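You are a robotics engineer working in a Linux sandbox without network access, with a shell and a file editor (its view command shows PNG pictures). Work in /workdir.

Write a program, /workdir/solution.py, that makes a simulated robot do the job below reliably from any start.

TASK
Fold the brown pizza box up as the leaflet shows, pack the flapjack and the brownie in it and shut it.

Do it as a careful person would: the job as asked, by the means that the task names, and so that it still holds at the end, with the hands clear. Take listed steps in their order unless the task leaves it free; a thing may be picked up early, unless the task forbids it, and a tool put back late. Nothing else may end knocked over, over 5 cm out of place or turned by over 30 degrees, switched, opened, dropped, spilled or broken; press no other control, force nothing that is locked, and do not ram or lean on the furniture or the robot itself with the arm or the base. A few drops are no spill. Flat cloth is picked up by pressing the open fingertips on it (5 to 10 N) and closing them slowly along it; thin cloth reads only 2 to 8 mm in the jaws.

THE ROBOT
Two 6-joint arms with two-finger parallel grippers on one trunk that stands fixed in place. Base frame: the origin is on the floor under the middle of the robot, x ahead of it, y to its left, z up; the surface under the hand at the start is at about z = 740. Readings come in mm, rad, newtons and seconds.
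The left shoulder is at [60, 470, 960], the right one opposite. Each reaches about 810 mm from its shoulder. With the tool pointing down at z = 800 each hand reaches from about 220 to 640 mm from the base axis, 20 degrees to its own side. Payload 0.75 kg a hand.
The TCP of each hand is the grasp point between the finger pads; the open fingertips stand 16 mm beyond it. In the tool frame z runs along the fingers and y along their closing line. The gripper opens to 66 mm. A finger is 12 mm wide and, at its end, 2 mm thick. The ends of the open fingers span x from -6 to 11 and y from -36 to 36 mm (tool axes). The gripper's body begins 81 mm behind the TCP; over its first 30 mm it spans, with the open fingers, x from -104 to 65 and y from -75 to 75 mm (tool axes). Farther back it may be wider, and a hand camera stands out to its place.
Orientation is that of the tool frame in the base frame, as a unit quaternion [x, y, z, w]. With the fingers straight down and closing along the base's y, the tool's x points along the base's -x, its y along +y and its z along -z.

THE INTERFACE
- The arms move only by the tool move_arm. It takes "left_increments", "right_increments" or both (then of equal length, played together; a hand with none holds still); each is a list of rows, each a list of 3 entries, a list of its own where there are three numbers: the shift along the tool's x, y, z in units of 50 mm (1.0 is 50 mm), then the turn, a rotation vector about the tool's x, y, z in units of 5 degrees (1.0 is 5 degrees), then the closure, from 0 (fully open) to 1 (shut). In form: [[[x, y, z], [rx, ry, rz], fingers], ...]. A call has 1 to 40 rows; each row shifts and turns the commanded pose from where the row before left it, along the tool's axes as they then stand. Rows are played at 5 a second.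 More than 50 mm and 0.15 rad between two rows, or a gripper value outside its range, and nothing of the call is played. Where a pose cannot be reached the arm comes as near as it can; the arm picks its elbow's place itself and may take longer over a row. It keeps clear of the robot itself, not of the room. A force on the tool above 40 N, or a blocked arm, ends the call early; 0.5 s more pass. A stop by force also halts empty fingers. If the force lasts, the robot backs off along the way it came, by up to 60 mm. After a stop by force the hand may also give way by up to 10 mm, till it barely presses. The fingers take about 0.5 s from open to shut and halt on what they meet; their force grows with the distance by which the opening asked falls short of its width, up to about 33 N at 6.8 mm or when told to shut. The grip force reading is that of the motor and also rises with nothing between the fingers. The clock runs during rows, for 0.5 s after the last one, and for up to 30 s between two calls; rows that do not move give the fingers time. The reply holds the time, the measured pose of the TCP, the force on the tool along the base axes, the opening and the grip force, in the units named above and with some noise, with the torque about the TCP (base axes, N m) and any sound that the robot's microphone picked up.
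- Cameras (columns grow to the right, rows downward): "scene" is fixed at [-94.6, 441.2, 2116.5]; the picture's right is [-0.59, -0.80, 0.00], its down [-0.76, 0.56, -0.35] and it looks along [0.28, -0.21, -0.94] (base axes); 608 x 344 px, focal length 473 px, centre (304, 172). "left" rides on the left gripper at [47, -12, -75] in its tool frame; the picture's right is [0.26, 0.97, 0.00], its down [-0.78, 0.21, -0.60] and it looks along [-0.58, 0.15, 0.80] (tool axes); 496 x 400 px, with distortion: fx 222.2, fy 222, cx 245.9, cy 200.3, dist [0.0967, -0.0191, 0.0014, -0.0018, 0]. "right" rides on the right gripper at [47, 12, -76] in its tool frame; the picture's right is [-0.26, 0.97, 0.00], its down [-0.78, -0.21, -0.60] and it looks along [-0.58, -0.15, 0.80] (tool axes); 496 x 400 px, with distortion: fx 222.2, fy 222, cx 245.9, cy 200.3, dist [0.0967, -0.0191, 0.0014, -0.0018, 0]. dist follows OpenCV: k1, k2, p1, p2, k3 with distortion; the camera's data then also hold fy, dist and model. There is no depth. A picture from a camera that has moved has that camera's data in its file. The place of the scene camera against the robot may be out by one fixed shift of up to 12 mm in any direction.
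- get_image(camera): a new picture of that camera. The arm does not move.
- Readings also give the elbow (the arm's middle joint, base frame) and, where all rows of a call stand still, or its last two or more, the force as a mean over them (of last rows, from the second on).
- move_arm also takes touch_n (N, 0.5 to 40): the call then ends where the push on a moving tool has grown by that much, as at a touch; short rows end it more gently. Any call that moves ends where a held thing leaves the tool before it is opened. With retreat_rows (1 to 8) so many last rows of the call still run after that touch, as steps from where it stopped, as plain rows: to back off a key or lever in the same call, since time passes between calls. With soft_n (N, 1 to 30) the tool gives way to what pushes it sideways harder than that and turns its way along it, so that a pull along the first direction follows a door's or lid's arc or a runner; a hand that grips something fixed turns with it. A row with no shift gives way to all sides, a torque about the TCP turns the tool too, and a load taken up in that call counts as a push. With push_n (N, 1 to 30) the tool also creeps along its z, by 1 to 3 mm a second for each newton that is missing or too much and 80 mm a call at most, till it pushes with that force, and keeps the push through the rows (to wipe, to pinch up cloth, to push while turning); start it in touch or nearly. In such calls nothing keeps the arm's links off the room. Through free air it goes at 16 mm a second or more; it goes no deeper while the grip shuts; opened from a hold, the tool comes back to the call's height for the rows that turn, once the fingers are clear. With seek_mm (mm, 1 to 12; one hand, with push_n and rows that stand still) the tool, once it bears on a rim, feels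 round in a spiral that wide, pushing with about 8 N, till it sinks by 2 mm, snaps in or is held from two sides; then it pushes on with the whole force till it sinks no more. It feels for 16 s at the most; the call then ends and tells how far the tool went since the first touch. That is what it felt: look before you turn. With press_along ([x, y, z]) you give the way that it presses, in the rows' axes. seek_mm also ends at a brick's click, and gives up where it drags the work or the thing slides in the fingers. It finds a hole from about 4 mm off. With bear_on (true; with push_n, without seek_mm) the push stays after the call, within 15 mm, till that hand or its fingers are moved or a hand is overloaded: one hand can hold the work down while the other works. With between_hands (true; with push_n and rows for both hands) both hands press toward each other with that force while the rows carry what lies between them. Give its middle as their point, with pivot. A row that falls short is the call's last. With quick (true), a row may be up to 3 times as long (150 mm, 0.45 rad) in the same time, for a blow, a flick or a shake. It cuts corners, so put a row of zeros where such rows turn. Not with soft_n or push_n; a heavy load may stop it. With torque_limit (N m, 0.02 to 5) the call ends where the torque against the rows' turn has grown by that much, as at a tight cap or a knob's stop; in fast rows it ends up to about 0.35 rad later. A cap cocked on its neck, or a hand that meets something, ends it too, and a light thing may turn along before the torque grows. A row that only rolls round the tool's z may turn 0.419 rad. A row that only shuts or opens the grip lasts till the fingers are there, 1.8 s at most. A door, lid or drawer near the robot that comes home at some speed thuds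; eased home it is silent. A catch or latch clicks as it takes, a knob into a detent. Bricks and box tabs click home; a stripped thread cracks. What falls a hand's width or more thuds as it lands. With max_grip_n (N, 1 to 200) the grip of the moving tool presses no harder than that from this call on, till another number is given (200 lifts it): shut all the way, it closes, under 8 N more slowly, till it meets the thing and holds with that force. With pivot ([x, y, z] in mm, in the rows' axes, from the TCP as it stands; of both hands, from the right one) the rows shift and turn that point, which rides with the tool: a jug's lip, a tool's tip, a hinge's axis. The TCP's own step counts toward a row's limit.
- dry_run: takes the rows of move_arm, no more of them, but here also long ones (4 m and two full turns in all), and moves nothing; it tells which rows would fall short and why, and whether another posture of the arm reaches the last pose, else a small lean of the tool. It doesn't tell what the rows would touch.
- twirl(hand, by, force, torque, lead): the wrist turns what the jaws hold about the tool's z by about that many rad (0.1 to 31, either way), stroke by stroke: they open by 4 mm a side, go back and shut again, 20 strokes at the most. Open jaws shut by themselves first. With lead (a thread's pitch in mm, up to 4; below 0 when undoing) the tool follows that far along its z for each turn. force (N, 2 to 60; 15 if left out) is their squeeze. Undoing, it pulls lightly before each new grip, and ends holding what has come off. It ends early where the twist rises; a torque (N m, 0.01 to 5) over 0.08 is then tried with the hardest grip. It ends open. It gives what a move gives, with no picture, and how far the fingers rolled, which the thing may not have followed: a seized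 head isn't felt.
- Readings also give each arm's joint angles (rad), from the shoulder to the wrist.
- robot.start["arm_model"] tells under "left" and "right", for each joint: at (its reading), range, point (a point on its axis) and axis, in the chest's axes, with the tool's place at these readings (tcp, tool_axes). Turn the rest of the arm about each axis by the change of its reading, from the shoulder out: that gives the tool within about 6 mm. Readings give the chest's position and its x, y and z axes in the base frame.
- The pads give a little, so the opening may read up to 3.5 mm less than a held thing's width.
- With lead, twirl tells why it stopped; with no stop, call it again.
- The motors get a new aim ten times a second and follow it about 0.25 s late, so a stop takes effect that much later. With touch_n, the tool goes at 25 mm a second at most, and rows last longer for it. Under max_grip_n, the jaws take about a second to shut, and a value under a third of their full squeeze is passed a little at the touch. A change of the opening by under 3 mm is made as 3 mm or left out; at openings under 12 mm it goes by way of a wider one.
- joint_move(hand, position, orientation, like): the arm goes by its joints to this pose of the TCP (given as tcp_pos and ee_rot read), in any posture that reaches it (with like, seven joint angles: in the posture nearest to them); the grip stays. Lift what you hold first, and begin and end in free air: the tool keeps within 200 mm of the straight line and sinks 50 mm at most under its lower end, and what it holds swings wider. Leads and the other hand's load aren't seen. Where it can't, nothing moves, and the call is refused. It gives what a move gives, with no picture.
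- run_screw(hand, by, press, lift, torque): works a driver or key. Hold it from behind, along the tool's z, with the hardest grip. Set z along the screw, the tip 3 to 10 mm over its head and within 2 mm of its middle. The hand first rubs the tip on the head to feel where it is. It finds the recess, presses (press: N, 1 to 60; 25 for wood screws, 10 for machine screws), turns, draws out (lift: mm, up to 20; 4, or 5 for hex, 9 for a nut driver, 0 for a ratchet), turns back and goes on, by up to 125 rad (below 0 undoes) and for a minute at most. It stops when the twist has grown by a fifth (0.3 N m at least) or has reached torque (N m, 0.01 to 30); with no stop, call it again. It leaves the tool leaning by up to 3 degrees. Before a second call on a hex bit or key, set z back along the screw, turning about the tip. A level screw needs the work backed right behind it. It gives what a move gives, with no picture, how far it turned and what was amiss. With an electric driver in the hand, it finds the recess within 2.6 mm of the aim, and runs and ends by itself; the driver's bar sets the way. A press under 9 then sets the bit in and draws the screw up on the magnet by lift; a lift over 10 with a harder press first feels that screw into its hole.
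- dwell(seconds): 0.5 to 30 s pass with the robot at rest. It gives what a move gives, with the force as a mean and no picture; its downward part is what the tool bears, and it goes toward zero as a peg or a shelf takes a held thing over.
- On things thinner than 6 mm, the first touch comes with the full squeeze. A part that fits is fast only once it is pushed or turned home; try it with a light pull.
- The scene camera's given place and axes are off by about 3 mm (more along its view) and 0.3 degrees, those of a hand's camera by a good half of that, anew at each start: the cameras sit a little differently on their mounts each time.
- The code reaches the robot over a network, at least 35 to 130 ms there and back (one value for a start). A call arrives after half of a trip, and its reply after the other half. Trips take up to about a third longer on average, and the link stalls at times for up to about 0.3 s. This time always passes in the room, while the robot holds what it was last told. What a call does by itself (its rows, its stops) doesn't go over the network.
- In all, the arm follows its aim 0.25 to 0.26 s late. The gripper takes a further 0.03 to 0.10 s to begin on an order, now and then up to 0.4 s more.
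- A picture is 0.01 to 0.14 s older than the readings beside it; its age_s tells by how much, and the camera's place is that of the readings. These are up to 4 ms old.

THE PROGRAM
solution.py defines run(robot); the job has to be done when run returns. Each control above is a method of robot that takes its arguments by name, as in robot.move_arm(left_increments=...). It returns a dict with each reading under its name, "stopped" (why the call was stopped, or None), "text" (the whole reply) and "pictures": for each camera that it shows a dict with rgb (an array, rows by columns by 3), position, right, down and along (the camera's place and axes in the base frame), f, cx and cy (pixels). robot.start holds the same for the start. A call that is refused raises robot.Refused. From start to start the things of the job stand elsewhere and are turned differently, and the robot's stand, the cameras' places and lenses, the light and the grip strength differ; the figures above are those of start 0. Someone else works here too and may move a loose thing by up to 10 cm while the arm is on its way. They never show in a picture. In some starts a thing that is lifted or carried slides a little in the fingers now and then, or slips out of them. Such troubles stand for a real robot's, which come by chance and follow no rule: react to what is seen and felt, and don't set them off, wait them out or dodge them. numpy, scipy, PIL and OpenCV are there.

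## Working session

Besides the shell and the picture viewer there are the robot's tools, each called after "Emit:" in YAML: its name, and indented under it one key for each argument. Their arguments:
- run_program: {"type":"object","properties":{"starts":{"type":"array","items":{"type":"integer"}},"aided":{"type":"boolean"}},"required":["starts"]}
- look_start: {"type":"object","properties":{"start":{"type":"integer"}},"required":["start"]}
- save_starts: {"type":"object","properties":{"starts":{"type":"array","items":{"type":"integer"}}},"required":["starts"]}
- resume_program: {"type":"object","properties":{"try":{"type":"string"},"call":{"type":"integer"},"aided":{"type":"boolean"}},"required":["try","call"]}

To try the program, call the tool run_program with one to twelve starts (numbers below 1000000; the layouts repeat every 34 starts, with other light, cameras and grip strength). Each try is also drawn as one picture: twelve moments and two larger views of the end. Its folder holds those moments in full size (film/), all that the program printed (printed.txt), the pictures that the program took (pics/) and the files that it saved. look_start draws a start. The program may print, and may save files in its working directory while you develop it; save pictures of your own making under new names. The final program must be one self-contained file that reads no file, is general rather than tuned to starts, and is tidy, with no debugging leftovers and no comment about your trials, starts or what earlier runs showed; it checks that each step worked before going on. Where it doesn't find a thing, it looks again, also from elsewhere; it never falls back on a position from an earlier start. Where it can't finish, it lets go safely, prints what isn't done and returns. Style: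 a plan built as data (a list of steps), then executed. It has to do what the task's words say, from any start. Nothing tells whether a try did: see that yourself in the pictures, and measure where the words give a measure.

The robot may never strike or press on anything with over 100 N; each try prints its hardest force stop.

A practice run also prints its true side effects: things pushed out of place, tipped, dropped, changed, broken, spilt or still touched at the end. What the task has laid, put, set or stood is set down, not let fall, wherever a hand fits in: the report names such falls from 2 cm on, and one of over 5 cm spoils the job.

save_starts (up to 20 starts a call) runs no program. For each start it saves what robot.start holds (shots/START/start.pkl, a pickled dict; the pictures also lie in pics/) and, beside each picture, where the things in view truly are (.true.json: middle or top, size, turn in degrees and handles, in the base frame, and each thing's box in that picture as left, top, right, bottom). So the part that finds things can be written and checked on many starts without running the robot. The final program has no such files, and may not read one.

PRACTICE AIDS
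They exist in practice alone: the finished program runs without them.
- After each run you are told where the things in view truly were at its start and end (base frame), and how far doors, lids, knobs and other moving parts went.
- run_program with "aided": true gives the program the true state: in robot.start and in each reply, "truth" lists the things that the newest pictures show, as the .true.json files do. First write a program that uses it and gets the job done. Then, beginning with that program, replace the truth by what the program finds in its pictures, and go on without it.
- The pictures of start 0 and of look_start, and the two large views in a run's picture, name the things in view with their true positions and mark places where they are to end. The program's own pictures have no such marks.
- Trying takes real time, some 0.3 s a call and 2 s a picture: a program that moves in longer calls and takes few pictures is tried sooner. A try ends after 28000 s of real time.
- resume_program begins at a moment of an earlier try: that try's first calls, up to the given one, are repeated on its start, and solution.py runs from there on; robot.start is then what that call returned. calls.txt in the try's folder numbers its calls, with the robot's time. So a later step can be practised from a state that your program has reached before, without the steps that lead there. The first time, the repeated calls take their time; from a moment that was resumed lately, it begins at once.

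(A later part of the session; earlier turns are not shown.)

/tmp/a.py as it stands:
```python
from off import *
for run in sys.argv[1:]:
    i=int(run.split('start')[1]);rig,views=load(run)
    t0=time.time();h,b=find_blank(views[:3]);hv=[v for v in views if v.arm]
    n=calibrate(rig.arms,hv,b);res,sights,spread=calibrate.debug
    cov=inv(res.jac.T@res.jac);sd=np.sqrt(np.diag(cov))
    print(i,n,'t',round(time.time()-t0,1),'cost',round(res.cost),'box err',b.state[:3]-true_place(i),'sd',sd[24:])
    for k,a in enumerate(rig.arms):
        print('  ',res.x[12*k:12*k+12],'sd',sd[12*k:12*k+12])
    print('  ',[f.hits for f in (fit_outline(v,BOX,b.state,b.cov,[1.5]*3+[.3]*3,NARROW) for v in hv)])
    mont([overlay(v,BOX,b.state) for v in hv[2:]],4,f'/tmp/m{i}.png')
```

View /tmp/m7.png

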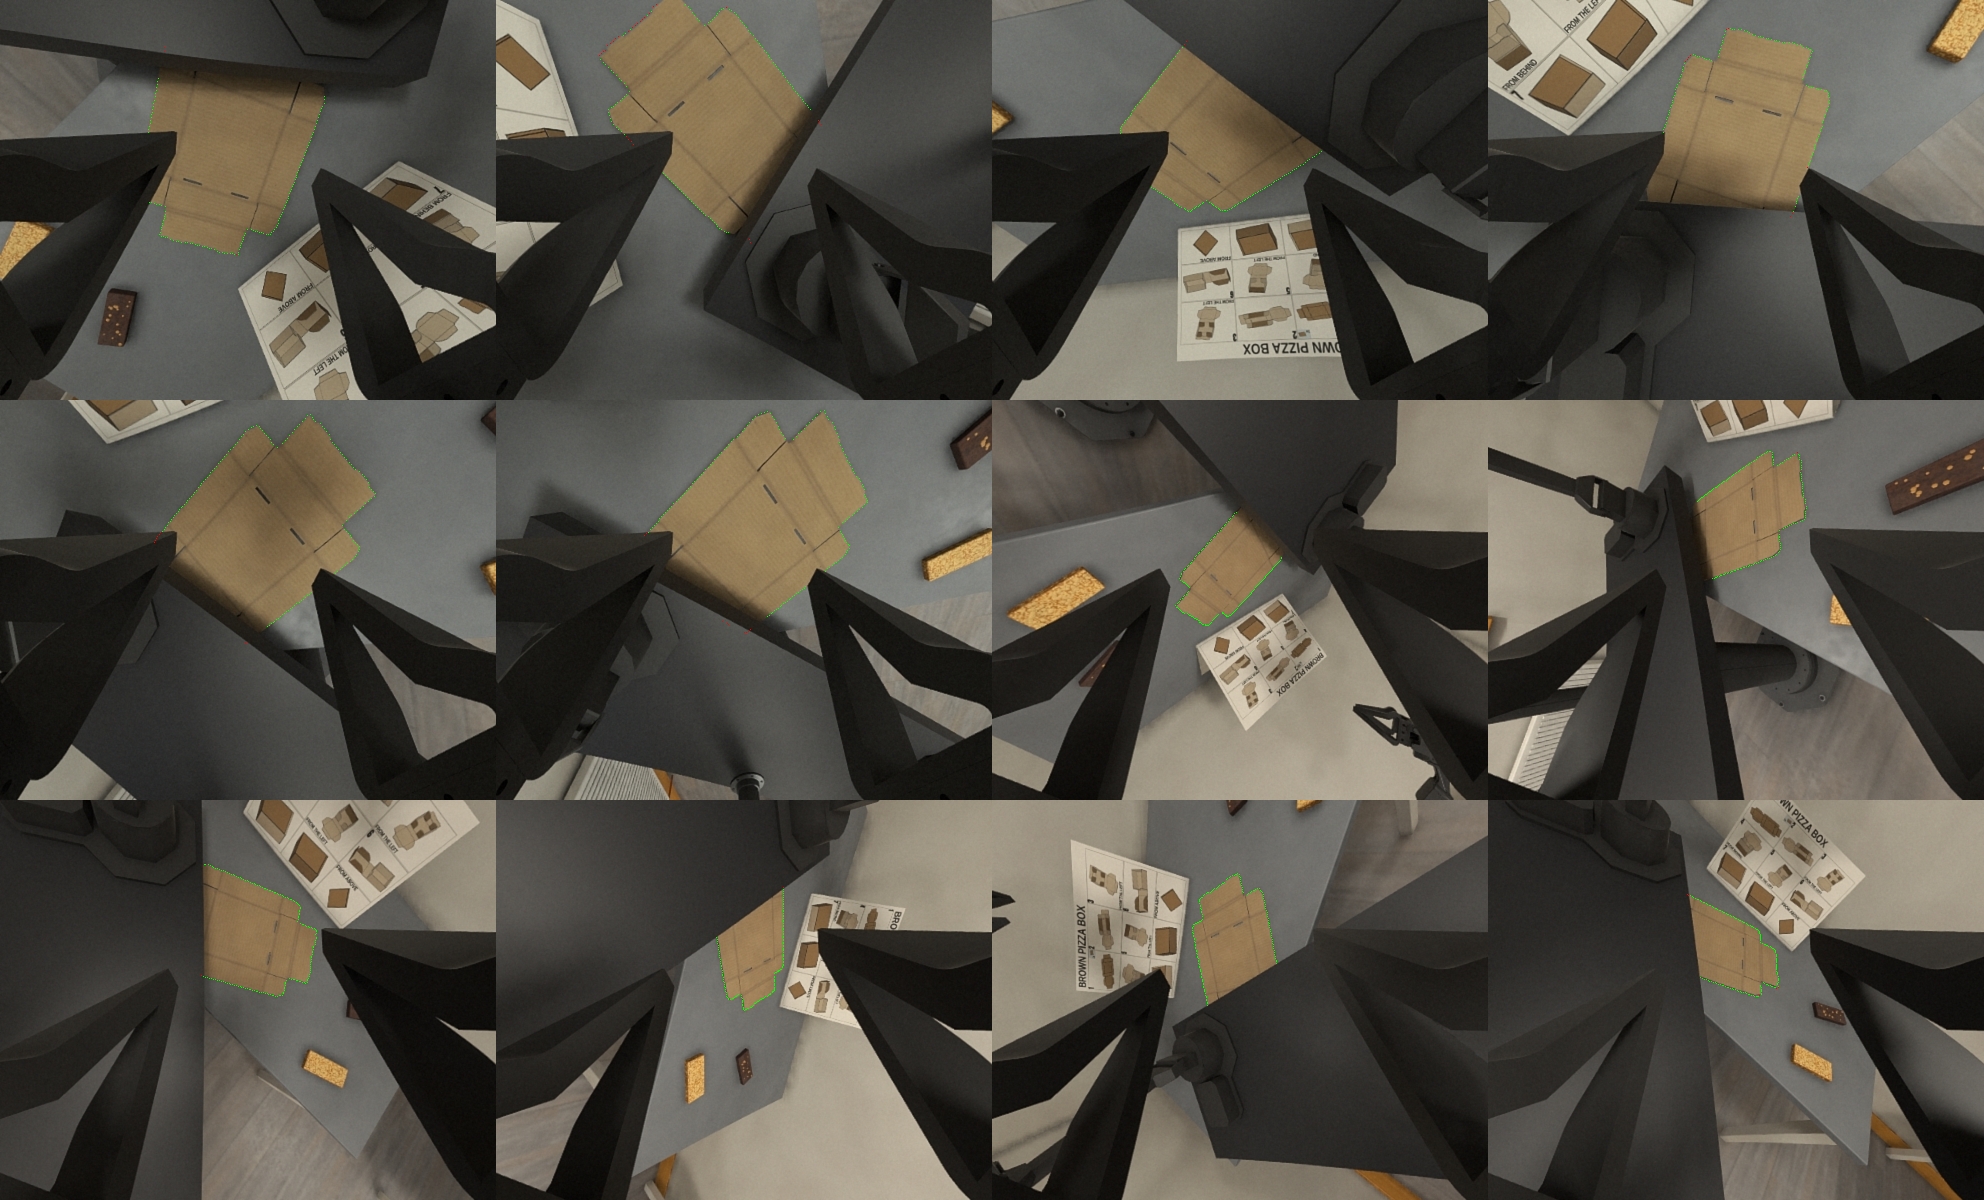

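Emit:
run_program:
  starts: [0,1,4,9,12,15,19,21,30,32]

```text
start 0: the program ran to its end; ended at 88 s after 32 calls; force stops 0; side effects: none; picture: runs/046_start0/film.png
truly, at the start (base frame, mm): brown pizza box middle [312.0, 179.0, 741.0], turned 24.0 degrees; flapjack middle [475.0, -83.0, 748.0], turned 42.0 degrees; brown pizza box inside top [311.0, 180.0, 743.0], turned 24.0 degrees; brownie middle [370.0, -205.0, 748.0], turned -156.0 degrees; brown pizza box right side middle [417.0, 226.0, 741.0], turned to -0.0 degrees (shut 90.0, open 0.0); brown pizza box right back ear middle [368.0, 333.0, 741.0], turned to 0.0 degrees (shut 90.0, open 0.0); brown pizza box back wall middle [262.0, 289.0, 741.0], turned to -0.0 degrees (shut 90.0, open 0.0); brown pizza box inner wall middle [387.0, 11.0, 741.0], turned to -0.0 degrees (shut 90.0, open 0.0); brown pizza box wall top middle [374.0, 40.0, 741.0], turned to -0.0 degrees (shut 90.0, open 0.0); brown pizza box right front ear middle [465.0, 118.0, 741.0], turned to -0.0 degrees (shut 90.0, open 0.0); brown pizza box left front ear middle [255.0, 24.0, 741.0], turned to -0.0 degrees (shut 90.0, open 0.0); brown pizza box front wall middle [361.0, 69.0, 741.0], turned to -0.0 degrees (shut 90.0, open 0.0); brown pizza box left side middle [206.0, 132.0, 741.0], turned to 0.0 degrees (shut 90.0, open 0.0); brown pizza box right lid wing middle [309.0, 439.0, 741.0], turned to 0.0 degrees (shut 90.0, open 0.0); brown pizza box lid middle [215.0, 394.0, 741.0], turned to 0.0 degrees (shut 90.0, open 0.0); leaflet middle [667.0, 308.0, 873.0], turned -90.0 degrees
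truly, at the end (base frame, mm): brown pizza box middle [312.0, 179.0, 741.0], turned 24.0 degrees; flapjack middle [475.0, -83.0, 748.0], turned 42.0 degrees; brown pizza box inside top [311.0, 180.0, 743.0], turned 24.0 degrees; brownie middle [370.0, -205.0, 748.0], turned -156.0 degrees; brown pizza box right lid wing middle [309.0, 439.0, 741.0], turned to 0.0 degrees (shut 90.0, open 0.0); brown pizza box right back ear middle [368.0, 333.0, 741.0], turned to 0.0 degrees (shut 90.0, open 0.0)
truly, parts that move: brown pizza box right side turns from 90 (shut) to 0 (open) degrees: -0 at the start, -0 to -0 on the way, -0 at the end; brown pizza box right back ear turns from 90 (shut) to 0 (open) degrees: 0 at the start, 0 to 0 on the way, 0 at the end; brown pizza box back wall turns from 90 (shut) to 0 (open) degrees: -0 at the start, -0 to -0 on the way, -0 at the end; brown pizza box inner wall turns from 90 (shut) to 0 (open) degrees: -0 at the start, -0 to -0 on the way, -0 at the end; brown pizza box wall top turns from 90 (shut) to 0 (open) degrees: -0 at the start, -0 to -0 on the way, -0 at the end; brown pizza box right front ear turns from 90 (shut) to 0 (open) degrees: -0 at the start, -0 to -0 on the way, -0 at the end; brown pizza box left front ear turns from 90 (shut) to 0 (open) degrees: -0 at the start, -0 to -0 on the way, -0 at the end; brown pizza box front wall turns from 90 (shut) to 0 (open) degrees: -0 at the start, -0 to -0 on the way, -0 at the end
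left 380 167
[-0.   1.8 -0.5 -0.4 -0.2 -0.1]
[-0.9 -0.3  1.7 -0.1 -0.2  0. ]
[ 1.4 -0.4 -4.1  0.4  0.3  0.1]
[ 0.6  0.7  0.1 -0.3  0.  -0.4]
[ 1.4  0.2 -1.9  0.2  0.   0. ]
[-2.6  0.9  1.1 -0.1 -0.8  0.2]
right 480 62
[ 0.4  1.3 -2.8  0.3 -0.3  0. ]
[ 3.1 -1.6  0.4  0.1  0.1  0.5]
[-4.3  0.8  0.8 -0.  -0.5 -0.2]
[ 0.4  0.1  0.3  0.2  0.1 -0.3]
[ 0.2  3.6 -2.7 -0.3  0.1  0.2]
[-1.4  3.8 -0.5 -0.7 -0.2 -0.2]

start 1: the program ran to its end; ended at 84 s after 32 calls; force stops 0; side effects: none; picture: runs/046_start1/film.png
truly, at the start (base frame, mm): brown pizza box middle [353.0, 118.0, 741.0], turned 39.0 degrees; flapjack middle [399.0, -146.0, 748.0], turned -160.0 degrees; brown pizza box inside top [352.0, 120.0, 743.0], turned 39.0 degrees; brownie middle [634.0, 119.0, 748.0], turned 34.0 degrees; brown pizza box right side middle [442.0, 191.0, 741.0], turned to -0.0 degrees (shut 90.0, open 0.0); brown pizza box right back ear middle [368.0, 282.0, 741.0], turned to 0.0 degrees (shut 90.0, open 0.0); brown pizza box back wall middle [277.0, 211.0, 741.0], turned to -0.0 degrees (shut 90.0, open 0.0); brown pizza box left front ear middle [338.0, -46.0, 741.0], turned to -0.0 degrees (shut 90.0, open 0.0); brown pizza box right front ear middle [517.0, 100.0, 741.0], turned to -0.0 degrees (shut 90.0, open 0.0); brown pizza box right lid wing middle [283.0, 369.0, 741.0], turned to 0.0 degrees (shut 90.0, open 0.0); brown pizza box left side middle [264.0, 45.0, 741.0], turned to 0.0 degrees (shut 90.0, open 0.0); brown pizza box front wall middle [429.0, 25.0, 741.0], turned to -0.0 degrees (shut 90.0, open 0.0); brown pizza box left back ear middle [190.0, 137.0, 741.0], turned to 0.0 degrees (shut 90.0, open 0.0); brown pizza box lid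 middle [205.0, 301.0, 741.0], turned to 0.0 degrees (shut 90.0, open 0.0); leaflet middle [513.0, 435.0, 873.0], turned -45.0 degrees; brown pizza box wall top middle [449.0, 0.0, 741.0], turned to -0.0 degrees (shut 90.0, open 0.0)
truly, at the end (base frame, mm): brown pizza box middle [353.0, 118.0, 741.0], turned 39.0 degrees; flapjack middle [399.0, -146.0, 748.0], turned -160.0 degrees; brown pizza box inside top [352.0, 120.0, 743.0], turned 39.0 degrees; brownie middle [634.0, 119.0, 748.0], turned 34.0 degrees; leaflet middle [513.0, 435.0, 873.0], turned -45.0 degrees; brown pizza box right lid wing middle [283.0, 369.0, 741.0], turned to 0.0 degrees (shut 90.0, open 0.0)
truly, parts that move: brown pizza box right side turns from 90 (shut) to 0 (open) degrees: -0 at the start, -0 to -0 on the way, -0 at the end; brown pizza box right back ear turns from 90 (shut) to 0 (open) degrees: 0 at the start, 0 to 0 on the way, 0 at the end; brown pizza box back wall turns from 90 (shut) to 0 (open) degrees: -0 at the start, -0 to -0 on the way, -0 at the end; brown pizza box left front ear turns from 90 (shut) to 0 (open) degrees: -0 at the start, -0 to -0 on the way, -0 at the end; brown pizza box right front ear turns from 90 (shut) to 0 (open) degrees: -0 at the start, -0 to -0 on the way, -0 at the end; brown pizza box right lid wing turns from 90 (shut) to 0 (open) degrees: 0 at the start, 0 to 0 on the way, 0 at the end; brown pizza box left side turns from 90 (shut) to 0 (open) degrees: 0 at the start, 0 to 0 on the way, 0 at the end; brown pizza box front wall turns from 90 (shut) to 0 (open) degrees: -0 at the start, -0 to -0 on the way, -0 at the end
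left 380 127
[ 1.   3.  -1.7 -0.2 -0.3 -0.3]
[-3.4 -0.8 -1.1  0.   0.2  0. ]
[-1.3 -1.8  3.2 -0.  -0.1  0. ]
[ 1.4 -1.8  0.  -0.1 -0.3  0.1]
[ 0.4  0.2  0.5  0.2 -0.3 -0.2]
[ 0.8 -1.1 -0.3 -0.1 -0.3  0.1]
right 480 93
[ 2.9  1.4  2.4  0.4 -0.1 -0.1]
[-0.2  0.4 -2.5 -0.   0.  -0.2]
[ 0.8  1.7  2.   0.3 -0.   0.6]
[ 2.9 -2.  -3.  -0.4 -0.2 -0.7]
[-1.1  0.1  2.6  0.1 -0.5  0.1]
[-0.8  0.4  0.1  0.  -0.  -0.5]

start 4: the program ran to its end; ended at 71 s after 31 calls; force stops 0; side effects: none; picture: runs/046_start4/film.png
truly, at the start (base frame, mm): brown pizza box middle [280.0, 250.0, 741.0], turned 51.0 degrees; flapjack middle [490.0, -105.0, 748.0], turned -140.0 degrees; brown pizza box inside top [279.0, 251.0, 743.0], turned 51.0 degrees; brownie middle [586.0, 55.0, 748.0], turned 27.0 degrees; leaflet middle [476.0, 475.0, 873.0], turned -44.0 degrees; brown pizza box right side middle [353.0, 339.0, 741.0], turned to -0.0 degrees (shut 90.0, open 0.0); brown pizza box right back ear middle [262.0, 413.0, 741.0], turned to 0.0 degrees (shut 90.0, open 0.0); brown pizza box right front ear middle [444.0, 264.0, 741.0], turned to -0.0 degrees (shut 90.0, open 0.0); brown pizza box back wall middle [187.0, 326.0, 741.0], turned to -0.0 degrees (shut 90.0, open 0.0); brown pizza box front wall middle [373.0, 173.0, 741.0], turned to -0.0 degrees (shut 90.0, open 0.0); brown pizza box wall top middle [398.0, 153.0, 741.0], turned to -0.0 degrees (shut 90.0, open 0.0); brown pizza box right lid wing middle [161.0, 482.0, 741.0], turned to 0.0 degrees (shut 90.0, open 0.0); brown pizza box inner wall middle [422.0, 133.0, 741.0], turned to -0.0 degrees (shut 90.0, open 0.0); brown pizza box left side middle [207.0, 161.0, 741.0], turned to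 0.0 degrees (shut 90.0, open 0.0); brown pizza box lid middle [98.0, 399.0, 741.0], turned to 0.0 degrees (shut 90.0, open 0.0); brown pizza box left front ear middle [298.0, 86.0, 741.0], turned to -0.0 degrees (shut 90.0, open 0.0)
truly, at the end (base frame, mm): brown pizza box middle [280.0, 250.0, 741.0], turned 51.0 degrees; flapjack middle [490.0, -105.0, 748.0], turned -140.0 degrees; brown pizza box inside top [279.0, 251.0, 743.0], turned 51.0 degrees; brownie middle [586.0, 55.0, 748.0], turned 27.0 degrees; leaflet middle [476.0, 475.0, 873.0], turned -44.0 degrees; brown pizza box right side middle [353.0, 339.0, 741.0], turned to -0.0 degrees (shut 90.0, open 0.0); brown pizza box right back ear middle [262.0, 413.0, 741.0], turned to 0.0 degrees (shut 90.0, open 0.0)
truly, parts that move: brown pizza box right side turns from 90 (shut) to 0 (open) degrees: -0 at the start, -0 to -0 on the way, -0 at the end; brown pizza box right back ear turns from 90 (shut) to 0 (open) degrees: 0 at the start, 0 to 0 on the way, 0 at the end; brown pizza box right front ear turns from 90 (shut) to 0 (open) degrees: -0 at the start, -0 to -0 on the way, -0 at the end; brown pizza box back wall turns from 90 (shut) to 0 (open) degrees: -0 at the start, -0 to -0 on the way, -0 at the end; brown pizza box front wall turns from 90 (shut) to 0 (open) degrees: -0 at the start, -0 to -0 on the way, -0 at the end; brown pizza box wall top turns from 90 (shut) to 0 (open) degrees: -0 at the start, -0 to -0 on the way, -0 at the end; brown pizza box right lid wing turns from 90 (shut) to 0 (open) degrees: 0 at the start, 0 to 0 on the way, 0 at the end; brown pizza box inner wall turns from 90 (shut) to 0 (open) degrees: -0 at the start, -0 to -0 on the way, -0 at the end
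left 380 181
[ 0.8 -2.8  1.6  0.1 -0.4 -0.3]
[-0.3 -1.6 -0.3 -0.1  0.1  0.4]
[-0.9  0.3  0.7 -0.4 -0.4 -0.2]
[ 2.1 -0.3 -2.8  0.5 -0.2  0.2]
[-2.   0.3  1.8  0.2 -0.2 -0.2]
[ 0.6 -1.2 -1.5 -0.3  0.1 -0.1]
right 530 71
[-1.8 -1.   0.2  0.5 -0.  -0.3]
[-4.4 -0.1 -1.9 -0.1 -0.6  0.2]
[-1.5  2.8  3.2 -0.1 -0.  -0.4]
[ 0.3  0.6 -2.8 -0.2 -0.3 -0. ]
[-1.7  0.8  0.5  0.1 -0.   0.3]
[-1.5 -0.2 -0.2 -0.2 -0.5 -0.7]

start 9: the program crashed; ended at 0 s after 0 calls; force stops 0; side effects: none; picture: runs/046_start9/film.png
truly, at the start (base frame, mm): brown pizza box middle [258.0, 273.0, 741.0], turned 63.0 degrees; flapjack middle [265.0, -37.0, 748.0], turned -150.0 degrees; brown pizza box inside top [256.0, 273.0, 743.0], turned 63.0 degrees; brownie middle [439.0, -45.0, 748.0], turned -52.0 degrees; brown pizza box left front ear middle [311.0, 117.0, 741.0], turned to -0.0 degrees (shut 90.0, open 0.0); brown pizza box left side middle [206.0, 170.0, 741.0], turned to 0.0 degrees (shut 90.0, open 0.0); leaflet middle [406.0, 530.0, 873.0], turned -42.0 degrees; brown pizza box front wall middle [365.0, 219.0, 741.0], turned to -0.0 degrees (shut 90.0, open 0.0); brown pizza box wall top middle [394.0, 204.0, 741.0], turned to -0.0 degrees (shut 90.0, open 0.0); brown pizza box inner wall middle [422.0, 190.0, 741.0], turned to -0.0 degrees (shut 90.0, open 0.0); brown pizza box right side middle [309.0, 376.0, 741.0], turned to -0.0 degrees (shut 90.0, open 0.0); brown pizza box right back ear middle [204.0, 428.0, 741.0], turned to 0.0 degrees (shut 90.0, open 0.0); brown pizza box right front ear middle [414.0, 323.0, 741.0], turned to -0.0 degrees (shut 90.0, open 0.0); brown pizza box back wall middle [150.0, 327.0, 741.0], turned to -0.0 degrees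 (shut 90.0, open 0.0)
truly, at the end (base frame, mm): brown pizza box middle [258.0, 273.0, 741.0], turned 63.0 degrees; flapjack middle [265.0, -37.0, 748.0], turned -150.0 degrees; brown pizza box inside top [256.0, 273.0, 743.0], turned 63.0 degrees; brownie middle [439.0, -45.0, 748.0], turned -52.0 degrees; brown pizza box left front ear middle [311.0, 117.0, 741.0], turned to -0.0 degrees (shut 90.0, open 0.0); brown pizza box left side middle [206.0, 170.0, 741.0], turned to 0.0 degrees (shut 90.0, open 0.0); leaflet middle [406.0, 530.0, 873.0], turned -42.0 degrees; brown pizza box front wall middle [365.0, 219.0, 741.0], turned to -0.0 degrees (shut 90.0, open 0.0); brown pizza box wall top middle [394.0, 204.0, 741.0], turned to -0.0 degrees (shut 90.0, open 0.0); brown pizza box inner wall middle [422.0, 190.0, 741.0], turned to -0.0 degrees (shut 90.0, open 0.0); brown pizza box right side middle [309.0, 376.0, 741.0], turned to -0.0 degrees (shut 90.0, open 0.0); brown pizza box right back ear middle [204.0, 428.0, 741.0], turned to 0.0 degrees (shut 90.0, open 0.0); brown pizza box right front ear middle [414.0, 323.0, 741.0], turned to -0.0 degrees (shut 90.0, open 0.0); brown pizza box back wall middle [150.0, 327.0, 741.0], turned to -0.0 degrees (shut 90.0, open 0.0)
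truly, parts that move: brown pizza box left front ear turns from 90 (shut) to 0 (open) degrees: -0 at the start, -0 to -0 on the way, -0 at the end; brown pizza box left side turns from 90 (shut) to 0 (open) degrees: 0 at the start, 0 to 0 on the way, 0 at the end; brown pizza box front wall turns from 90 (shut) to 0 (open) degrees: -0 at the start, -0 to -0 on the way, -0 at the end; brown pizza box wall top turns from 90 (shut) to 0 (open) degrees: -0 at the start, -0 to -0 on the way, -0 at the end; brown pizza box inner wall turns from 90 (shut) to 0 (open) degrees: -0 at the start, -0 to -0 on the way, -0 at the end; brown pizza box right side turns from 90 (shut) to 0 (open) degrees: -0 at the start, -0 to -0 on the way, -0 at the end; brown pizza box right back ear turns from 90 (shut) to 0 (open) degrees: 0 at the start, 0 to 0 on the way, 0 at the end; brown pizza box right front ear turns from 90 (shut) to 0 (open) degrees: -0 at the start, -0 to -0 on the way, -0 at the end
Traceback (most recent call last):
  File "solution.py", line 805, in run
    rig.play({a:a.rows([Way(shift(z=max(0,TABLE+310-a.tip[2,3]))@a.tip,pace=40)]) for a in rig.arms})
                ~~~~~~^^^^^^^^^^^^^^^^^^^^^^^^^^^^^^^^^^^^^^^^^^^^^^^^^^^^^^^^^^^
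  File "solution.py", line 269, in rows
    raise Trouble(f'the {self.name} hand cannot reach')
<run_path>.Trouble: the right hand cannot reach

start 12: the program ran to its end; ended at 79 s after 32 calls; force stops 0; side effects: none; picture: runs/046_start12/film.png
truly, at the start (base frame, mm): brown pizza box middle [330.0, 9.0, 741.0], turned 0.0 degrees; flapjack middle [257.0, -355.0, 748.0], turned -143.0 degrees; brown pizza box inside top [330.0, 11.0, 743.0], turned 0.0 degrees; brownie middle [443.0, -264.0, 748.0], turned -76.0 degrees; brown pizza box back wall middle [329.0, 129.0, 741.0], turned to -0.0 degrees (shut 90.0, open 0.0); brown pizza box right side middle [445.0, 10.0, 741.0], turned to -0.0 degrees (shut 90.0, open 0.0); brown pizza box right back ear middle [444.0, 127.0, 741.0], turned to 0.0 degrees (shut 90.0, open 0.0); brown pizza box left side middle [214.0, 9.0, 741.0], turned to 0.0 degrees (shut 90.0, open 0.0); brown pizza box left back ear middle [214.0, 126.0, 741.0], turned to 0.0 degrees (shut 90.0, open 0.0); brown pizza box front wall middle [330.0, -111.0, 741.0], turned to -0.0 degrees (shut 90.0, open 0.0); brown pizza box lid middle [329.0, 244.0, 741.0], turned to 0.0 degrees (shut 90.0, open 0.0); brown pizza box right front ear middle [445.0, -108.0, 741.0], turned to -0.0 degrees (shut 90.0, open 0.0); brown pizza box wall top middle [330.0, -143.0, 741.0], turned to -0.0 degrees (shut 90.0, open 0.0); brown pizza box right lid wing middle [433.0, 248.0, 741.0], turned to 0.0 degrees (shut 90.0, open 0.0); brown pizza box left front ear middle [215.0, -109.0, 741.0], turned to -0.0 degrees (shut 90.0, open 0.0); brown pizza box left lid wing middle [224.0, 248.0, 741.0], turned to 0.0 degrees (shut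 90.0, open 0.0)
truly, at the end (base frame, mm): brown pizza box middle [330.0, 9.0, 741.0], turned 0.0 degrees; flapjack middle [257.0, -355.0, 748.0], turned -143.0 degrees; brown pizza box inside top [330.0, 11.0, 743.0], turned 0.0 degrees; brownie middle [443.0, -264.0, 748.0], turned -76.0 degrees; brown pizza box lid flap middle [328.0, 355.0, 741.0], turned to 0.0 degrees (shut 90.0, open 0.0)
truly, parts that move: brown pizza box back wall turns from 90 (shut) to 0 (open) degrees: -0 at the start, -0 to -0 on the way, -0 at the end; brown pizza box right side turns from 90 (shut) to 0 (open) degrees: -0 at the start, -0 to -0 on the way, -0 at the end; brown pizza box right back ear turns from 90 (shut) to 0 (open) degrees: 0 at the start, 0 to 0 on the way, 0 at the end; brown pizza box left side turns from 90 (shut) to 0 (open) degrees: 0 at the start, 0 to 0 on the way, 0 at the end; brown pizza box left back ear turns from 90 (shut) to 0 (open) degrees: 0 at the start, 0 to 0 on the way, 0 at the end; brown pizza box front wall turns from 90 (shut) to 0 (open) degrees: -0 at the start, -0 to -0 on the way, -0 at the end; brown pizza box lid turns from 90 (shut) to 0 (open) degrees: 0 at the start, 0 to 0 on the way, 0 at the end; brown pizza box right front ear turns from 90 (shut) to 0 (open) degrees: -0 at the start, -0 to -0 on the way, -0 at the end
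left 380 99
[-2.9  0.3 -3.1 -0.3 -0.8 -0. ]
[-4.5 -0.4  1.7  0.2 -0.6  0.5]
[ 1.3  1.3 -1.6 -0.2 -0.3 -0.4]
[-2.3  1.  -2.4 -0.4 -0.5  0. ]
[ 0.5  1.6 -1.3 -0.6  0.4  0.2]
[ 0.4  2.1  1.6  0.1 -0.2 -0.2]
right 430 94
[ 2.7  3.5 -2.  -0.  -0.3 -0. ]
[ 2.4 -0.4 -0.3  0.1 -0.3  0.2]
[-3.9 -0.3  2.   0.1 -0.3  0.2]
[-0.1 -1.6 -2.4  0.4  0.5 -0.1]
[ 0.2  5.3 -2.5 -0.8  0.4  0.1]
[ 0.7 -2.2 -2.2  1.1 -0.3  0.5]

start 15: the program ran to its end; ended at 97 s after 34 calls; force stops 0; side effects: none; picture: runs/046_start15/film.png
truly, at the start (base frame, mm): brown pizza box middle [369.0, 174.0, 741.0], turned 46.0 degrees; flapjack middle [570.0, -89.0, 748.0], turned -129.0 degrees; brown pizza box inside top [368.0, 175.0, 743.0], turned 46.0 degrees; brownie middle [635.0, 138.0, 748.0], turned -120.0 degrees; leaflet middle [497.0, 471.0, 873.0], turned -41.0 degrees; brown pizza box left front ear middle [374.0, 9.0, 741.0], turned to -0.0 degrees (shut 90.0, open 0.0); brown pizza box left side middle [289.0, 91.0, 741.0], turned to 0.0 degrees (shut 90.0, open 0.0); brown pizza box right back ear middle [364.0, 338.0, 741.0], turned to 0.0 degrees (shut 90.0, open 0.0); brown pizza box right side middle [449.0, 256.0, 741.0], turned to -0.0 degrees (shut 90.0, open 0.0); brown pizza box wall top middle [479.0, 68.0, 741.0], turned to -0.0 degrees (shut 90.0, open 0.0); brown pizza box inner wall middle [501.0, 46.0, 741.0], turned to -0.0 degrees (shut 90.0, open 0.0); brown pizza box front wall middle [456.0, 90.0, 741.0], turned to -0.0 degrees (shut 90.0, open 0.0); brown pizza box back wall middle [283.0, 257.0, 741.0], turned to -0.0 degrees (shut 90.0, open 0.0); brown pizza box right lid wing middle [270.0, 414.0, 741.0], turned to 0.0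 degrees (shut 90.0, open 0.0); brown pizza box right front ear middle [534.0, 175.0, 741.0], turned to -0.0 degrees (shut 90.0, open 0.0); brown pizza box lid middle [200.0, 337.0, 741.0], turned to 0.0 degrees (shut 90.0, open 0.0)
truly, at the end (base frame, mm): brown pizza box middle [369.0, 174.0, 741.0], turned 46.0 degrees; flapjack middle [570.0, -89.0, 748.0], turned -129.0 degrees; brown pizza box inside top [368.0, 175.0, 743.0], turned 46.0 degrees; brownie middle [635.0, 138.0, 748.0], turned -120.0 degrees; leaflet middle [497.0, 471.0, 873.0], turned -41.0 degrees
truly, parts that move: brown pizza box left front ear turns from 90 (shut) to 0 (open) degrees: -0 at the start, -0 to -0 on the way, -0 at the end; brown pizza box left side turns from 90 (shut) to 0 (open) degrees: 0 at the start, 0 to 0 on the way, 0 at the end; brown pizza box right back ear turns from 90 (shut) to 0 (open) degrees: 0 at the start, 0 to 0 on the way, 0 at the end; brown pizza box right side turns from 90 (shut) to 0 (open) degrees: -0 at the start, -0 to -0 on the way, -0 at the end; brown pizza box wall top turns from 90 (shut) to 0 (open) degrees: -0 at the start, -0 to -0 on the way, -0 at the end; brown pizza box inner wall turns from 90 (shut) to 0 (open) degrees: -0 at the start, -0 to -0 on the way, -0 at the end; brown pizza box front wall turns from 90 (shut) to 0 (open) degrees: -0 at the start, -0 to -0 on the way, -0 at the end; brown pizza box back wall turns from 90 (shut) to 0 (open) degrees: -0 at the start, -0 to -0 on the way, -0 at the end
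left 380 166
[-0.3 -1.2 -4.1 -0.2 -0.8 -0. ]
[-1.6  1.6  3.1 -0.3 -0.9  0.1]
[ 0.1 -1.6 -5.6  0.7  0.1 -0.3]
[-0.1 -0.3  3.   0.1 -0.2 -0.1]
[ 1.8  2.5 -3.3 -0.3  0.7  0.1]
[-2.4 -1.   2.6 -0.1 -1.   0.1]
right 530 89
[-1.5  1.   0.3 -0.  -0.1  0. ]
[-2.1  1.1  1.3  0.2 -0.1 -0.4]
[-0.5  0.3 -4.2 -0.4  0.4  0.3]
[-0.8 -0.8 -2.5 -0.2 -0.5  0.2]
[ 0.5  1.4  1.6  0.1 -0.2 -0.4]
[ 0.9  0.1 -4.4 -0.2  0.5  0.1]

start 19: the program ran to its end; ended at 73 s after 32 calls; force stops 0; side effects: none; picture: runs/046_start19/film.png
truly, at the start (base frame, mm): brown pizza box middle [298.0, 163.0, 741.0], turned 27.0 degrees; flapjack middle [318.0, -128.0, 748.0], turned 136.0 degrees; brown pizza box inside top [297.0, 164.0, 743.0], turned 27.0 degrees; brownie middle [525.0, -103.0, 748.0], turned -87.0 degrees; brown pizza box right side middle [400.0, 216.0, 741.0], turned to -0.0 degrees (shut 90.0, open 0.0); brown pizza box right back ear middle [346.0, 320.0, 741.0], turned to 0.0 degrees (shut 90.0, open 0.0); leaflet middle [665.0, 211.0, 873.0], turned -90.0 degrees; brown pizza box right front ear middle [454.0, 111.0, 741.0], turned to -0.0 degrees (shut 90.0, open 0.0); brown pizza box back wall middle [243.0, 269.0, 741.0], turned to -0.0 degrees (shut 90.0, open 0.0); brown pizza box front wall middle [353.0, 56.0, 741.0], turned to -0.0 degrees (shut 90.0, open 0.0); brown pizza box right lid wing middle [281.0, 423.0, 741.0], turned to 0.0 degrees (shut 90.0, open 0.0); brown pizza box wall top middle [368.0, 28.0, 741.0], turned to -0.0 degrees (shut 90.0, open 0.0); brown pizza box inner wall middle [383.0, 0.0, 741.0], turned to -0.0 degrees (shut 90.0, open 0.0); brown pizza box lid middle [190.0, 371.0, 741.0], turned to -0.0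 degrees (shut 90.0, open 0.0)
truly, at the end (base frame, mm): brown pizza box middle [298.0, 163.0, 741.0], turned 27.0 degrees; flapjack middle [318.0, -128.0, 748.0], turned 136.0 degrees; brown pizza box inside top [297.0, 164.0, 743.0], turned 27.0 degrees; brownie middle [525.0, -103.0, 748.0], turned -87.0 degrees; brown pizza box right lid wing middle [281.0, 423.0, 741.0], turned to 0.0 degrees (shut 90.0, open 0.0); brown pizza box right back ear middle [346.0, 320.0, 741.0], turned to 0.0 degrees (shut 90.0, open 0.0)
truly, parts that move: brown pizza box right side turns from 90 (shut) to 0 (open) degrees: -0 at the start, -0 to -0 on the way, -0 at the end; brown pizza box right back ear turns from 90 (shut) to 0 (open) degrees: 0 at the start, 0 to 0 on the way, 0 at the end; brown pizza box right front ear turns from 90 (shut) to 0 (open) degrees: -0 at the start, -0 to -0 on the way, -0 at the end; brown pizza box back wall turns from 90 (shut) to 0 (open) degrees: -0 at the start, -0 to -0 on the way, -0 at the end; brown pizza box front wall turns from 90 (shut) to 0 (open) degrees: -0 at the start, -0 to -0 on the way, -0 at the end; brown pizza box right lid wing turns from 90 (shut) to 0 (open) degrees: 0 at the start, 0 to 0 on the way, 0 at the end; brown pizza box wall top turns from 90 (shut) to 0 (open) degrees: -0 at the start, -0 to -0 on the way, -0 at the end; brown pizza box inner wall turns from 90 (shut) to 0 (open) degrees: -0 at the start, -0 to -0 on the way, -0 at the end
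left 380 177
[-2.4  2.4 -1.8 -0.2 -0.7 -0.4]
[ 0.9  1.   1.1 -0.2 -0.1  0.1]
[ 1.2  1.7 -2.4  0.4  0.6  0.2]
[ 1.3  0.8  0.3  0.3  0.1 -0.1]
[-0.5  0.1  0.6  0.1 -0.3  0.3]
[-0.3  0.  -2.1 -0.4  0.3  0.5]
right 480 78
[-1.4  0.4 -2.   0.7 -0.2 -0.5]
[-0.5 -0.5  0.6  0.   0.4  0.4]
[ 1.5  3.4 -2.4 -0.   0.1  0.5]
[-0.7 -0.3  0.8 -0.2 -0.4 -0.1]
[ 0.4 -0.2 -0.8  0.1 -0.5  0.5]
[-1.4 -2.   2.1  0.1 -0.3 -0.6]

start 21: the program ran to its end; ended at 76 s after 32 calls; force stops 0; side effects: none; picture: runs/046_start21/film.png
truly, at the start (base frame, mm): brown pizza box middle [331.0, 264.0, 741.0], turned 29.0 degrees; flapjack middle [534.0, -30.0, 748.0], turned -161.0 degrees; brown pizza box inside top [330.0, 266.0, 743.0], turned 29.0 degrees; brownie middle [665.0, 211.0, 748.0], turned 167.0 degrees; leaflet middle [507.0, 527.0, 873.0], turned -44.0 degrees; brown pizza box right side middle [432.0, 320.0, 741.0], turned to -0.0 degrees (shut 90.0, open 0.0); brown pizza box right back ear middle [375.0, 423.0, 741.0], turned to 0.0 degrees (shut 90.0, open 0.0); brown pizza box back wall middle [273.0, 369.0, 741.0], turned to -0.0 degrees (shut 90.0, open 0.0); brown pizza box right front ear middle [489.0, 217.0, 741.0], turned to -0.0 degrees (shut 90.0, open 0.0); brown pizza box right lid wing middle [307.0, 524.0, 741.0], turned to 0.0 degrees (shut 90.0, open 0.0); brown pizza box lid middle [217.0, 470.0, 741.0], turned to 0.0 degrees (shut 90.0, open 0.0); brown pizza box front wall middle [389.0, 159.0, 741.0], turned to -0.0 degrees (shut 90.0, open 0.0); brown pizza box left side middle [230.0, 208.0, 741.0], turned to 0.0 degrees (shut 90.0, open 0.0); brown pizza box left back ear middle [174.0, 311.0, 741.0], turned to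 0.0 degrees (shut 90.0, open 0.0); brown pizza box wall top middle [405.0, 131.0, 741.0], turned to -0.0 degrees (shut 90.0, open 0.0); brown pizza box inner wall middle [420.0, 103.0, 741.0], turned to -0.0 degrees (shut 90.0, open 0.0)
truly, at the end (base frame, mm): brown pizza box middle [331.0, 264.0, 741.0], turned 29.0 degrees; flapjack middle [534.0, -30.0, 748.0], turned -161.0 degrees; brown pizza box inside top [330.0, 266.0, 743.0], turned 29.0 degrees; brownie middle [665.0, 211.0, 748.0], turned 167.0 degrees; leaflet middle [507.0, 527.0, 873.0], turned -44.0 degrees; brown pizza box right back ear middle [375.0, 423.0, 741.0], turned to 0.0 degrees (shut 90.0, open 0.0); brown pizza box back wall middle [273.0, 369.0, 741.0], turned to -0.0 degrees (shut 90.0, open 0.0)
truly, parts that move: brown pizza box right side turns from 90 (shut) to 0 (open) degrees: -0 at the start, -0 to -0 on the way, -0 at the end; brown pizza box right back ear turns from 90 (shut) to 0 (open) degrees: 0 at the start, 0 to 0 on the way, 0 at the end; brown pizza box back wall turns from 90 (shut) to 0 (open) degrees: -0 at the start, -0 to -0 on the way, -0 at the end; brown pizza box right front ear turns from 90 (shut) to 0 (open) degrees: -0 at the start, -0 to -0 on the way, -0 at the end; brown pizza box right lid wing turns from 90 (shut) to 0 (open) degrees: 0 at the start, 0 to 0 on the way, 0 at the end; brown pizza box lid turns from 90 (shut) to 0 (open) degrees: 0 at the start, 0 to 0 on the way, 0 at the end; brown pizza box front wall turns from 90 (shut) to 0 (open) degrees: -0 at the start, -0 to -0 on the way, -0 at the end; brown pizza box left side turns from 90 (shut) to 0 (open) degrees: 0 at the start, 0 to 0 on the way, 0 at the end
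left 380 178
[-0.3 -0.2 -1.8 -0.3 -0.4  0.5]
[-0.6  1.   0.9 -0.2 -0.2 -0.3]
[ 0.6 -1.5 -2.4 -0.3  0.3  0.1]
[ 0.8 -1.2 -0.9 -0.2  0.1 -0. ]
[-1.8  0.4  0.1  0.1 -0.1 -0.1]
[ 1.6  0.2 -1.6  0.2  0.  -0.3]
right 580 67
[ 1.9  0.2 -1.3  0.6  0.1 -0.1]
[-1.4 -0.4  1.  -0.   0.4  0.5]
[ 1.7  0.9 -3.8 -0.4  0.3 -0.2]
[-0.6  0.4 -0.3  0.2  0.3  0.2]
[ 2.1 -0.7 -1.3  0.5  0.1  0.6]
[-1.7 -1.1  1.1 -0.5 -0.7 -0.5]

start 30: the program ran to its end; ended at 83 s after 31 calls; force stops 0; side effects: none; picture: runs/046_start30/film.png
truly, at the start (base frame, mm): brown pizza box middle [336.0, 120.0, 741.0], turned -13.0 degrees; flapjack middle [332.0, -333.0, 748.0], turned 157.0 degrees; brown pizza box inside top [337.0, 122.0, 743.0], turned -13.0 degrees; brownie middle [516.0, -157.0, 748.0], turned 83.0 degrees; brown pizza box front wall middle [309.0, 3.0, 741.0], turned to -0.0 degrees (shut 90.0, open 0.0); brown pizza box left side middle [224.0, 147.0, 741.0], turned to 0.0 degrees (shut 90.0, open 0.0); brown pizza box right side middle [449.0, 94.0, 741.0], turned to -0.0 degrees (shut 90.0, open 0.0); brown pizza box back wall middle [364.0, 238.0, 741.0], turned to -0.0 degrees (shut 90.0, open 0.0); brown pizza box inner wall middle [294.0, -58.0, 741.0], turned to -0.0 degrees (shut 90.0, open 0.0); brown pizza box wall top middle [302.0, -28.0, 741.0], turned to -0.0 degrees (shut 90.0, open 0.0); brown pizza box right front ear middle [421.0, -20.0, 741.0], turned to -0.0 degrees (shut 90.0, open 0.0); brown pizza box left back ear middle [251.0, 261.0, 741.0], turned to 0.0 degrees (shut 90.0, open 0.0); brown pizza box right back ear middle [475.0, 209.0, 741.0], turned to 0.0 degrees (shut 90.0, open 0.0); brown pizza box lid middle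 [390.0, 349.0, 741.0], turned to 0.0 degrees (shut 90.0, open 0.0); leaflet middle [659.0, 167.0, 873.0], turned -90.0 degrees; brown pizza box left lid wing middle [290.0, 377.0, 741.0], turned to 0.0 degrees (shut 90.0, open 0.0)
truly, at the end (base frame, mm): brown pizza box middle [336.0, 120.0, 741.0], turned -13.0 degrees; flapjack middle [332.0, -333.0, 748.0], turned 157.0 degrees; brown pizza box inside top [337.0, 122.0, 743.0], turned -13.0 degrees; brownie middle [516.0, -157.0, 748.0], turned 83.0 degrees; brown pizza box left lid wing middle [290.0, 377.0, 741.0], turned to 0.0 degrees (shut 90.0, open 0.0); brown pizza box lid flap middle [416.0, 457.0, 741.0], turned to 0.0 degrees (shut 90.0, open 0.0); brown pizza box lid middle [390.0, 349.0, 741.0], turned to 0.0 degrees (shut 90.0, open 0.0)
truly, parts that move: brown pizza box front wall turns from 90 (shut) to 0 (open) degrees: -0 at the start, -0 to -0 on the way, -0 at the end; brown pizza box left side turns from 90 (shut) to 0 (open) degrees: 0 at the start, 0 to 0 on the way, 0 at the end; brown pizza box right side turns from 90 (shut) to 0 (open) degrees: -0 at the start, -0 to -0 on the way, -0 at the end; brown pizza box back wall turns from 90 (shut) to 0 (open) degrees: -0 at the start, -0 to -0 on the way, -0 at the end; brown pizza box inner wall turns from 90 (shut) to 0 (open) degrees: -0 at the start, -0 to -0 on the way, -0 at the end; brown pizza box wall top turns from 90 (shut) to 0 (open) degrees: -0 at the start, -0 to -0 on the way, -0 at the end; brown pizza box right front ear turns from 90 (shut) to 0 (open) degrees: -0 at the start, -0 to -0 on the way, -0 at the end; brown pizza box left back ear turns from 90 (shut) to 0 (open) degrees: 0 at the start, 0 to 0 on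 the way, 0 at the end
left 380 139
[ 1.8 -0.3 -1.7 -0.3 -0.8  0.3]
[-1.9 -1.8  0.1 -0.2  0.1  0. ]
[ 0.3  1.7  1.5 -0.4 -0.5 -0.1]
[-0.4 -0.6 -3.5  0.7  0.1 -0.3]
[ 0.1  0.2  1.2 -0.2  0.2  0.2]
[-1.3  0.9  0.7  0.4 -0.4 -0.1]
right 480 86
[-2.7  5.3 -3.7 -0.1 -0.6 -0.3]
[-5.3  5.1  0.5 -0.5 -0.8 -0.1]
[ 1.8 -1.1 -3.  -0.4  0.4 -0.1]
[-0.3  1.1 -2.2  0.  -0.8 -0.3]
[ 5.1  1.8 -5.6 -0.1  0.9  0.5]
[-3.2  1.8  3.4  0.2 -0.9 -0.5]

start 32: the program ran to its end; ended at 96 s after 33 calls; force stops 0; side effects: none; picture: runs/046_start32/film.png
truly, at the start (base frame, mm): brown pizza box middle [263.0, 238.0, 741.0], turned 41.0 degrees; flapjack middle [357.0, -34.0, 748.0], turned -137.0 degrees; brown pizza box inside top [262.0, 239.0, 743.0], turned 41.0 degrees; brownie middle [496.0, 30.0, 748.0], turned -174.0 degrees; leaflet middle [407.0, 541.0, 873.0], turned -47.0 degrees; brown pizza box right side middle [350.0, 314.0, 741.0], turned to -0.0 degrees (shut 90.0, open 0.0); brown pizza box right back ear middle [273.0, 402.0, 741.0], turned to 0.0 degrees (shut 90.0, open 0.0); brown pizza box back wall middle [184.0, 329.0, 741.0], turned to -0.0 degrees (shut 90.0, open 0.0); brown pizza box right front ear middle [427.0, 225.0, 741.0], turned to -0.0 degrees (shut 90.0, open 0.0); brown pizza box right lid wing middle [185.0, 487.0, 741.0], turned to 0.0 degrees (shut 90.0, open 0.0); brown pizza box front wall middle [342.0, 147.0, 741.0], turned to -0.0 degrees (shut 90.0, open 0.0); brown pizza box lid middle [109.0, 415.0, 741.0], turned to 0.0 degrees (shut 90.0, open 0.0); brown pizza box wall top middle [363.0, 123.0, 741.0], turned to -0.0 degrees (shut 90.0, open 0.0); brown pizza box left side middle [177.0, 162.0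, 741.0], turned to 0.0 degrees (shut 90.0, open 0.0); brown pizza box inner wall middle [384.0, 100.0, 741.0], turned to -0.0 degrees (shut 90.0, open 0.0); brown pizza box left front ear middle [254.0, 74.0, 741.0], turned to -0.0 degrees (shut 90.0, open 0.0)
truly, at the end (base frame, mm): brown pizza box middle [263.0, 238.0, 741.0], turned 41.0 degrees; flapjack middle [357.0, -34.0, 748.0], turned -137.0 degrees; brown pizza box inside top [262.0, 239.0, 743.0], turned 41.0 degrees; brownie middle [496.0, 30.0, 748.0], turned -174.0 degrees; leaflet middle [407.0, 541.0, 873.0], turned -47.0 degrees; brown pizza box right back ear middle [273.0, 402.0, 741.0], turned to 0.0 degrees (shut 90.0, open 0.0)
truly, parts that move: brown pizza box right side turns from 90 (shut) to 0 (open) degrees: -0 at the start, -0 to -0 on the way, -0 at the end; brown pizza box right back ear turns from 90 (shut) to 0 (open) degrees: 0 at the start, 0 to 0 on the way, 0 at the end; brown pizza box back wall turns from 90 (shut) to 0 (open) degrees: -0 at the start, -0 to -0 on the way, -0 at the end; brown pizza box right front ear turns from 90 (shut) to 0 (open) degrees: -0 at the start, -0 to -0 on the way, -0 at the end; brown pizza box right lid wing turns from 90 (shut) to 0 (open) degrees: 0 at the start, 0 to 0 on the way, 0 at the end; brown pizza box front wall turns from 90 (shut) to 0 (open) degrees: -0 at the start, -0 to -0 on the way, -0 at the end; brown pizza box lid turns from 90 (shut) to 0 (open) degrees: 0 at the start, 0 to 0 on the way, 0 at the end; brown pizza box wall top turns from 90 (shut) to 0 (open) degrees: -0 at the start, -0 to -0 on the way, -0 at the end
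left 380 170
[ 0.4  0.2 -0.7 -0.2 -0.2  0.3]
[-1.2  0.4  2.1 -0.2 -0.5 -0.1]
[ 0.2 -0.6 -4.4  0.9  0.5 -0.3]
[-1.4  0.8  0.7  0.  -0.3  0.4]
[ 2.1 -1.2 -1.5 -0.2  0.4 -0.2]
[-1.   1.6  0.7  0.  -0.3  0. ]
right 530 76
[ 0.4  1.1 -1.1  0.1  0.5  0.2]
[ 0.3 -0.1  0.5 -0.4  0.4  0.2]
[ 0.6 -0.9 -2.3  0.2  0.1 -0.3]
[-4.5 -0.6 -0.6  0.1 -0.1  0.4]
[ 2.8 -0.9  1.2  0.1  0.2 -0.4]
[ 2.5  0.7 -1.6  0.   0.   0.5]
```

```bash
cd /workdir; ./py /tmp/a.py runs/046_start* | grep -v '^   \[[0-9]*,' | cut -c1-90
```

```text
0 [7, 7] t 6.0 cost 33 box err [-4.7  5.8  1.4] sd [1.1 0.8 0.2]
   [ 0.1  0.3  0.2  3.2  2.2 -1.9 -3.5  0.3 -1.7 -0.1  0.   0. ] sd [0.2 0.2 0.2 0.1 0.1 0
   [-0.5  0.1  0.2  4.7 -1.8 -2.3 -0.1  1.1 -1.3 -0.1 -0.  -0. ] sd [0.1 0.2 0.2 0.1 0.1 0
1 [7, 7] t 5.2 cost 19 box err [2.4 2.3 0. ] sd [0.9 0.8 0.1]
   [-1.   0.3 -0.1  3.2 -0.6  0.6  1.7  2.4  0.3  0.  -0.  -0. ] sd [0.1 0.2 0.2 0.1 0.1 0
   [-0.7  0.  -0.7  2.1  0.6 -0.2  0.7 -2.3 -0.4  0.1 -0.  -0. ] sd [0.1 0.2 0.2 0.1 0.1 0
12 [7, 7] t 5.4 cost 32 box err [-5.2  1.7  0.2] sd [0.9 0.6 0.1]
   [ 1.3  0.1 -0.3 -1.2  3.7 -1.1 -0.6  0.2 -4.7 -0.   0.2  0.1] sd [0.1 0.2 0.2 0.1 0.1 0
   [-0.2 -0.3  0.8  0.7  0.9  1.8  1.7  0.6  1.7  0.  -0.1 -0.1] sd [0.1 0.2 0.2 0.1 0.1 0
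15 [7, 6] t 6.0 cost 37 box err [ 3.9 -2.4  0.1] sd [1.  1.  0.2]
   [ 0.1 -0.   0.4 -1.  -2.6 -2.1 -1.   0.2 -1.1  0.  -0.1 -0.1] sd [0.2 0.2 0.2 0.1 0.1 0
   [ 1.6  0.8 -0.8 -5.8  0.5  2.3 -1.4 -0.9  1.7 -0.1  0.2  0.2] sd [0.1 0.2 0.2 0.1 0.1 0
19 [7, 6] t 5.8 cost 27 box err [-0.2  0.2  0.2] sd [1.2 1.1 0.2]
   [ 0.1 -0.1 -0.2  0.4  0.5  2.9 -0.6  1.1 -2.3 -0.  -0.   0. ] sd [0.2 0.2 0.2 0.1 0.1 0
   [-1.1 -0.1  0.2  2.4  0.8  1.4  0.3  1.1  1.  -0.1  0.   0. ] sd [0.1 0.2 0.2 0.1 0.1 0
21 [7, 6] t 5.7 cost 35 box err [-2.1  0.5  0.9] sd [1.  1.2 0.1]
   [ 1.4 -0.   0.3 -2.1  1.1 -3.6 -1.1  1.   2.5  0.1  0.2  0.1] sd [0.2 0.2 0.2 0.1 0.1 0
   [-1.4 -0.3  0.6  5.7 -1.3 -0.8  0.4 -0.1 -6.9 -0.1  0.   0. ] sd [0.1 0.2 0.2 0.1 0.1 0
30 [7, 7] t 5.6 cost 16 box err [-0.7  1.3 -0.2] sd [0.8 0.6 0.1]
   [-0.1  0.3  0.  -0.   0.1  3.4  0.8  0.4 -0.8 -0.  -0.  -0. ] sd [0.1 0.1 0.2 0.1 0.1 0
   [-0.8  0.   0.1  2.   0.4 -2.1 -0.3  0.5 -1.1  0.   0.   0. ] sd [0.1 0.2 0.2 0.1 0.1 0
32 [7, 6] t 5.0 cost 29 box err [-0.8 -2.4  0.7] sd [1.  1.  0.2]
   [ 0.9 -0.6  0.7 -1.6 -0.   1.5 -1.4  1.3  2.6  0.2 -0.   0. ] sd [0.2 0.3 0.3 0.1 0.2 0
   [-0.1  0.1  0.5  0.2 -0.1  3.5  1.2  0.9 -5.3 -0.2 -0.1 -0. ] sd [0.1 0.2 0.2 0.1 0.1 0
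4 [7, 6] t 4.8 cost 34 box err [ 5.2 -1.7  0.2] sd [1.1 1.2 0.2]
   [-0.6 -0.3 -0.1  1.1 -1.3 -1.   0.2  1.2  2.6  0.1  0.1  0.1] sd [0.2 0.2 0.2 0.1 0.2 0
   [ 0.5  0.9 -1.2 -2.4  0.1 -2.7 -0.5  0.6 -1.5 -0.2  0.1  0. ] sd [0.1 0.2 0.3 0.1 0.1 0Traceback (most recent call last):
  File "/tmp/a.py", line 3, in <module>
    i=int(run.split('start')[1]);rig,views=load(run)
                                           ~~~~^^^^^
  File "/workdir/dev/off.py", line 9, in load
    r=R();r.start=pickle.load(open(run+'/start.pkl','rb'));rig=Rig(r);arms={a.name:a for a in rig.arms}
                              ~~~~^^^^^^^^^^^^^^^^^^^^^^^
FileNotFoundError: [Errno 2] No such file or directory: 'runs/046_start9/start.pkl'
```

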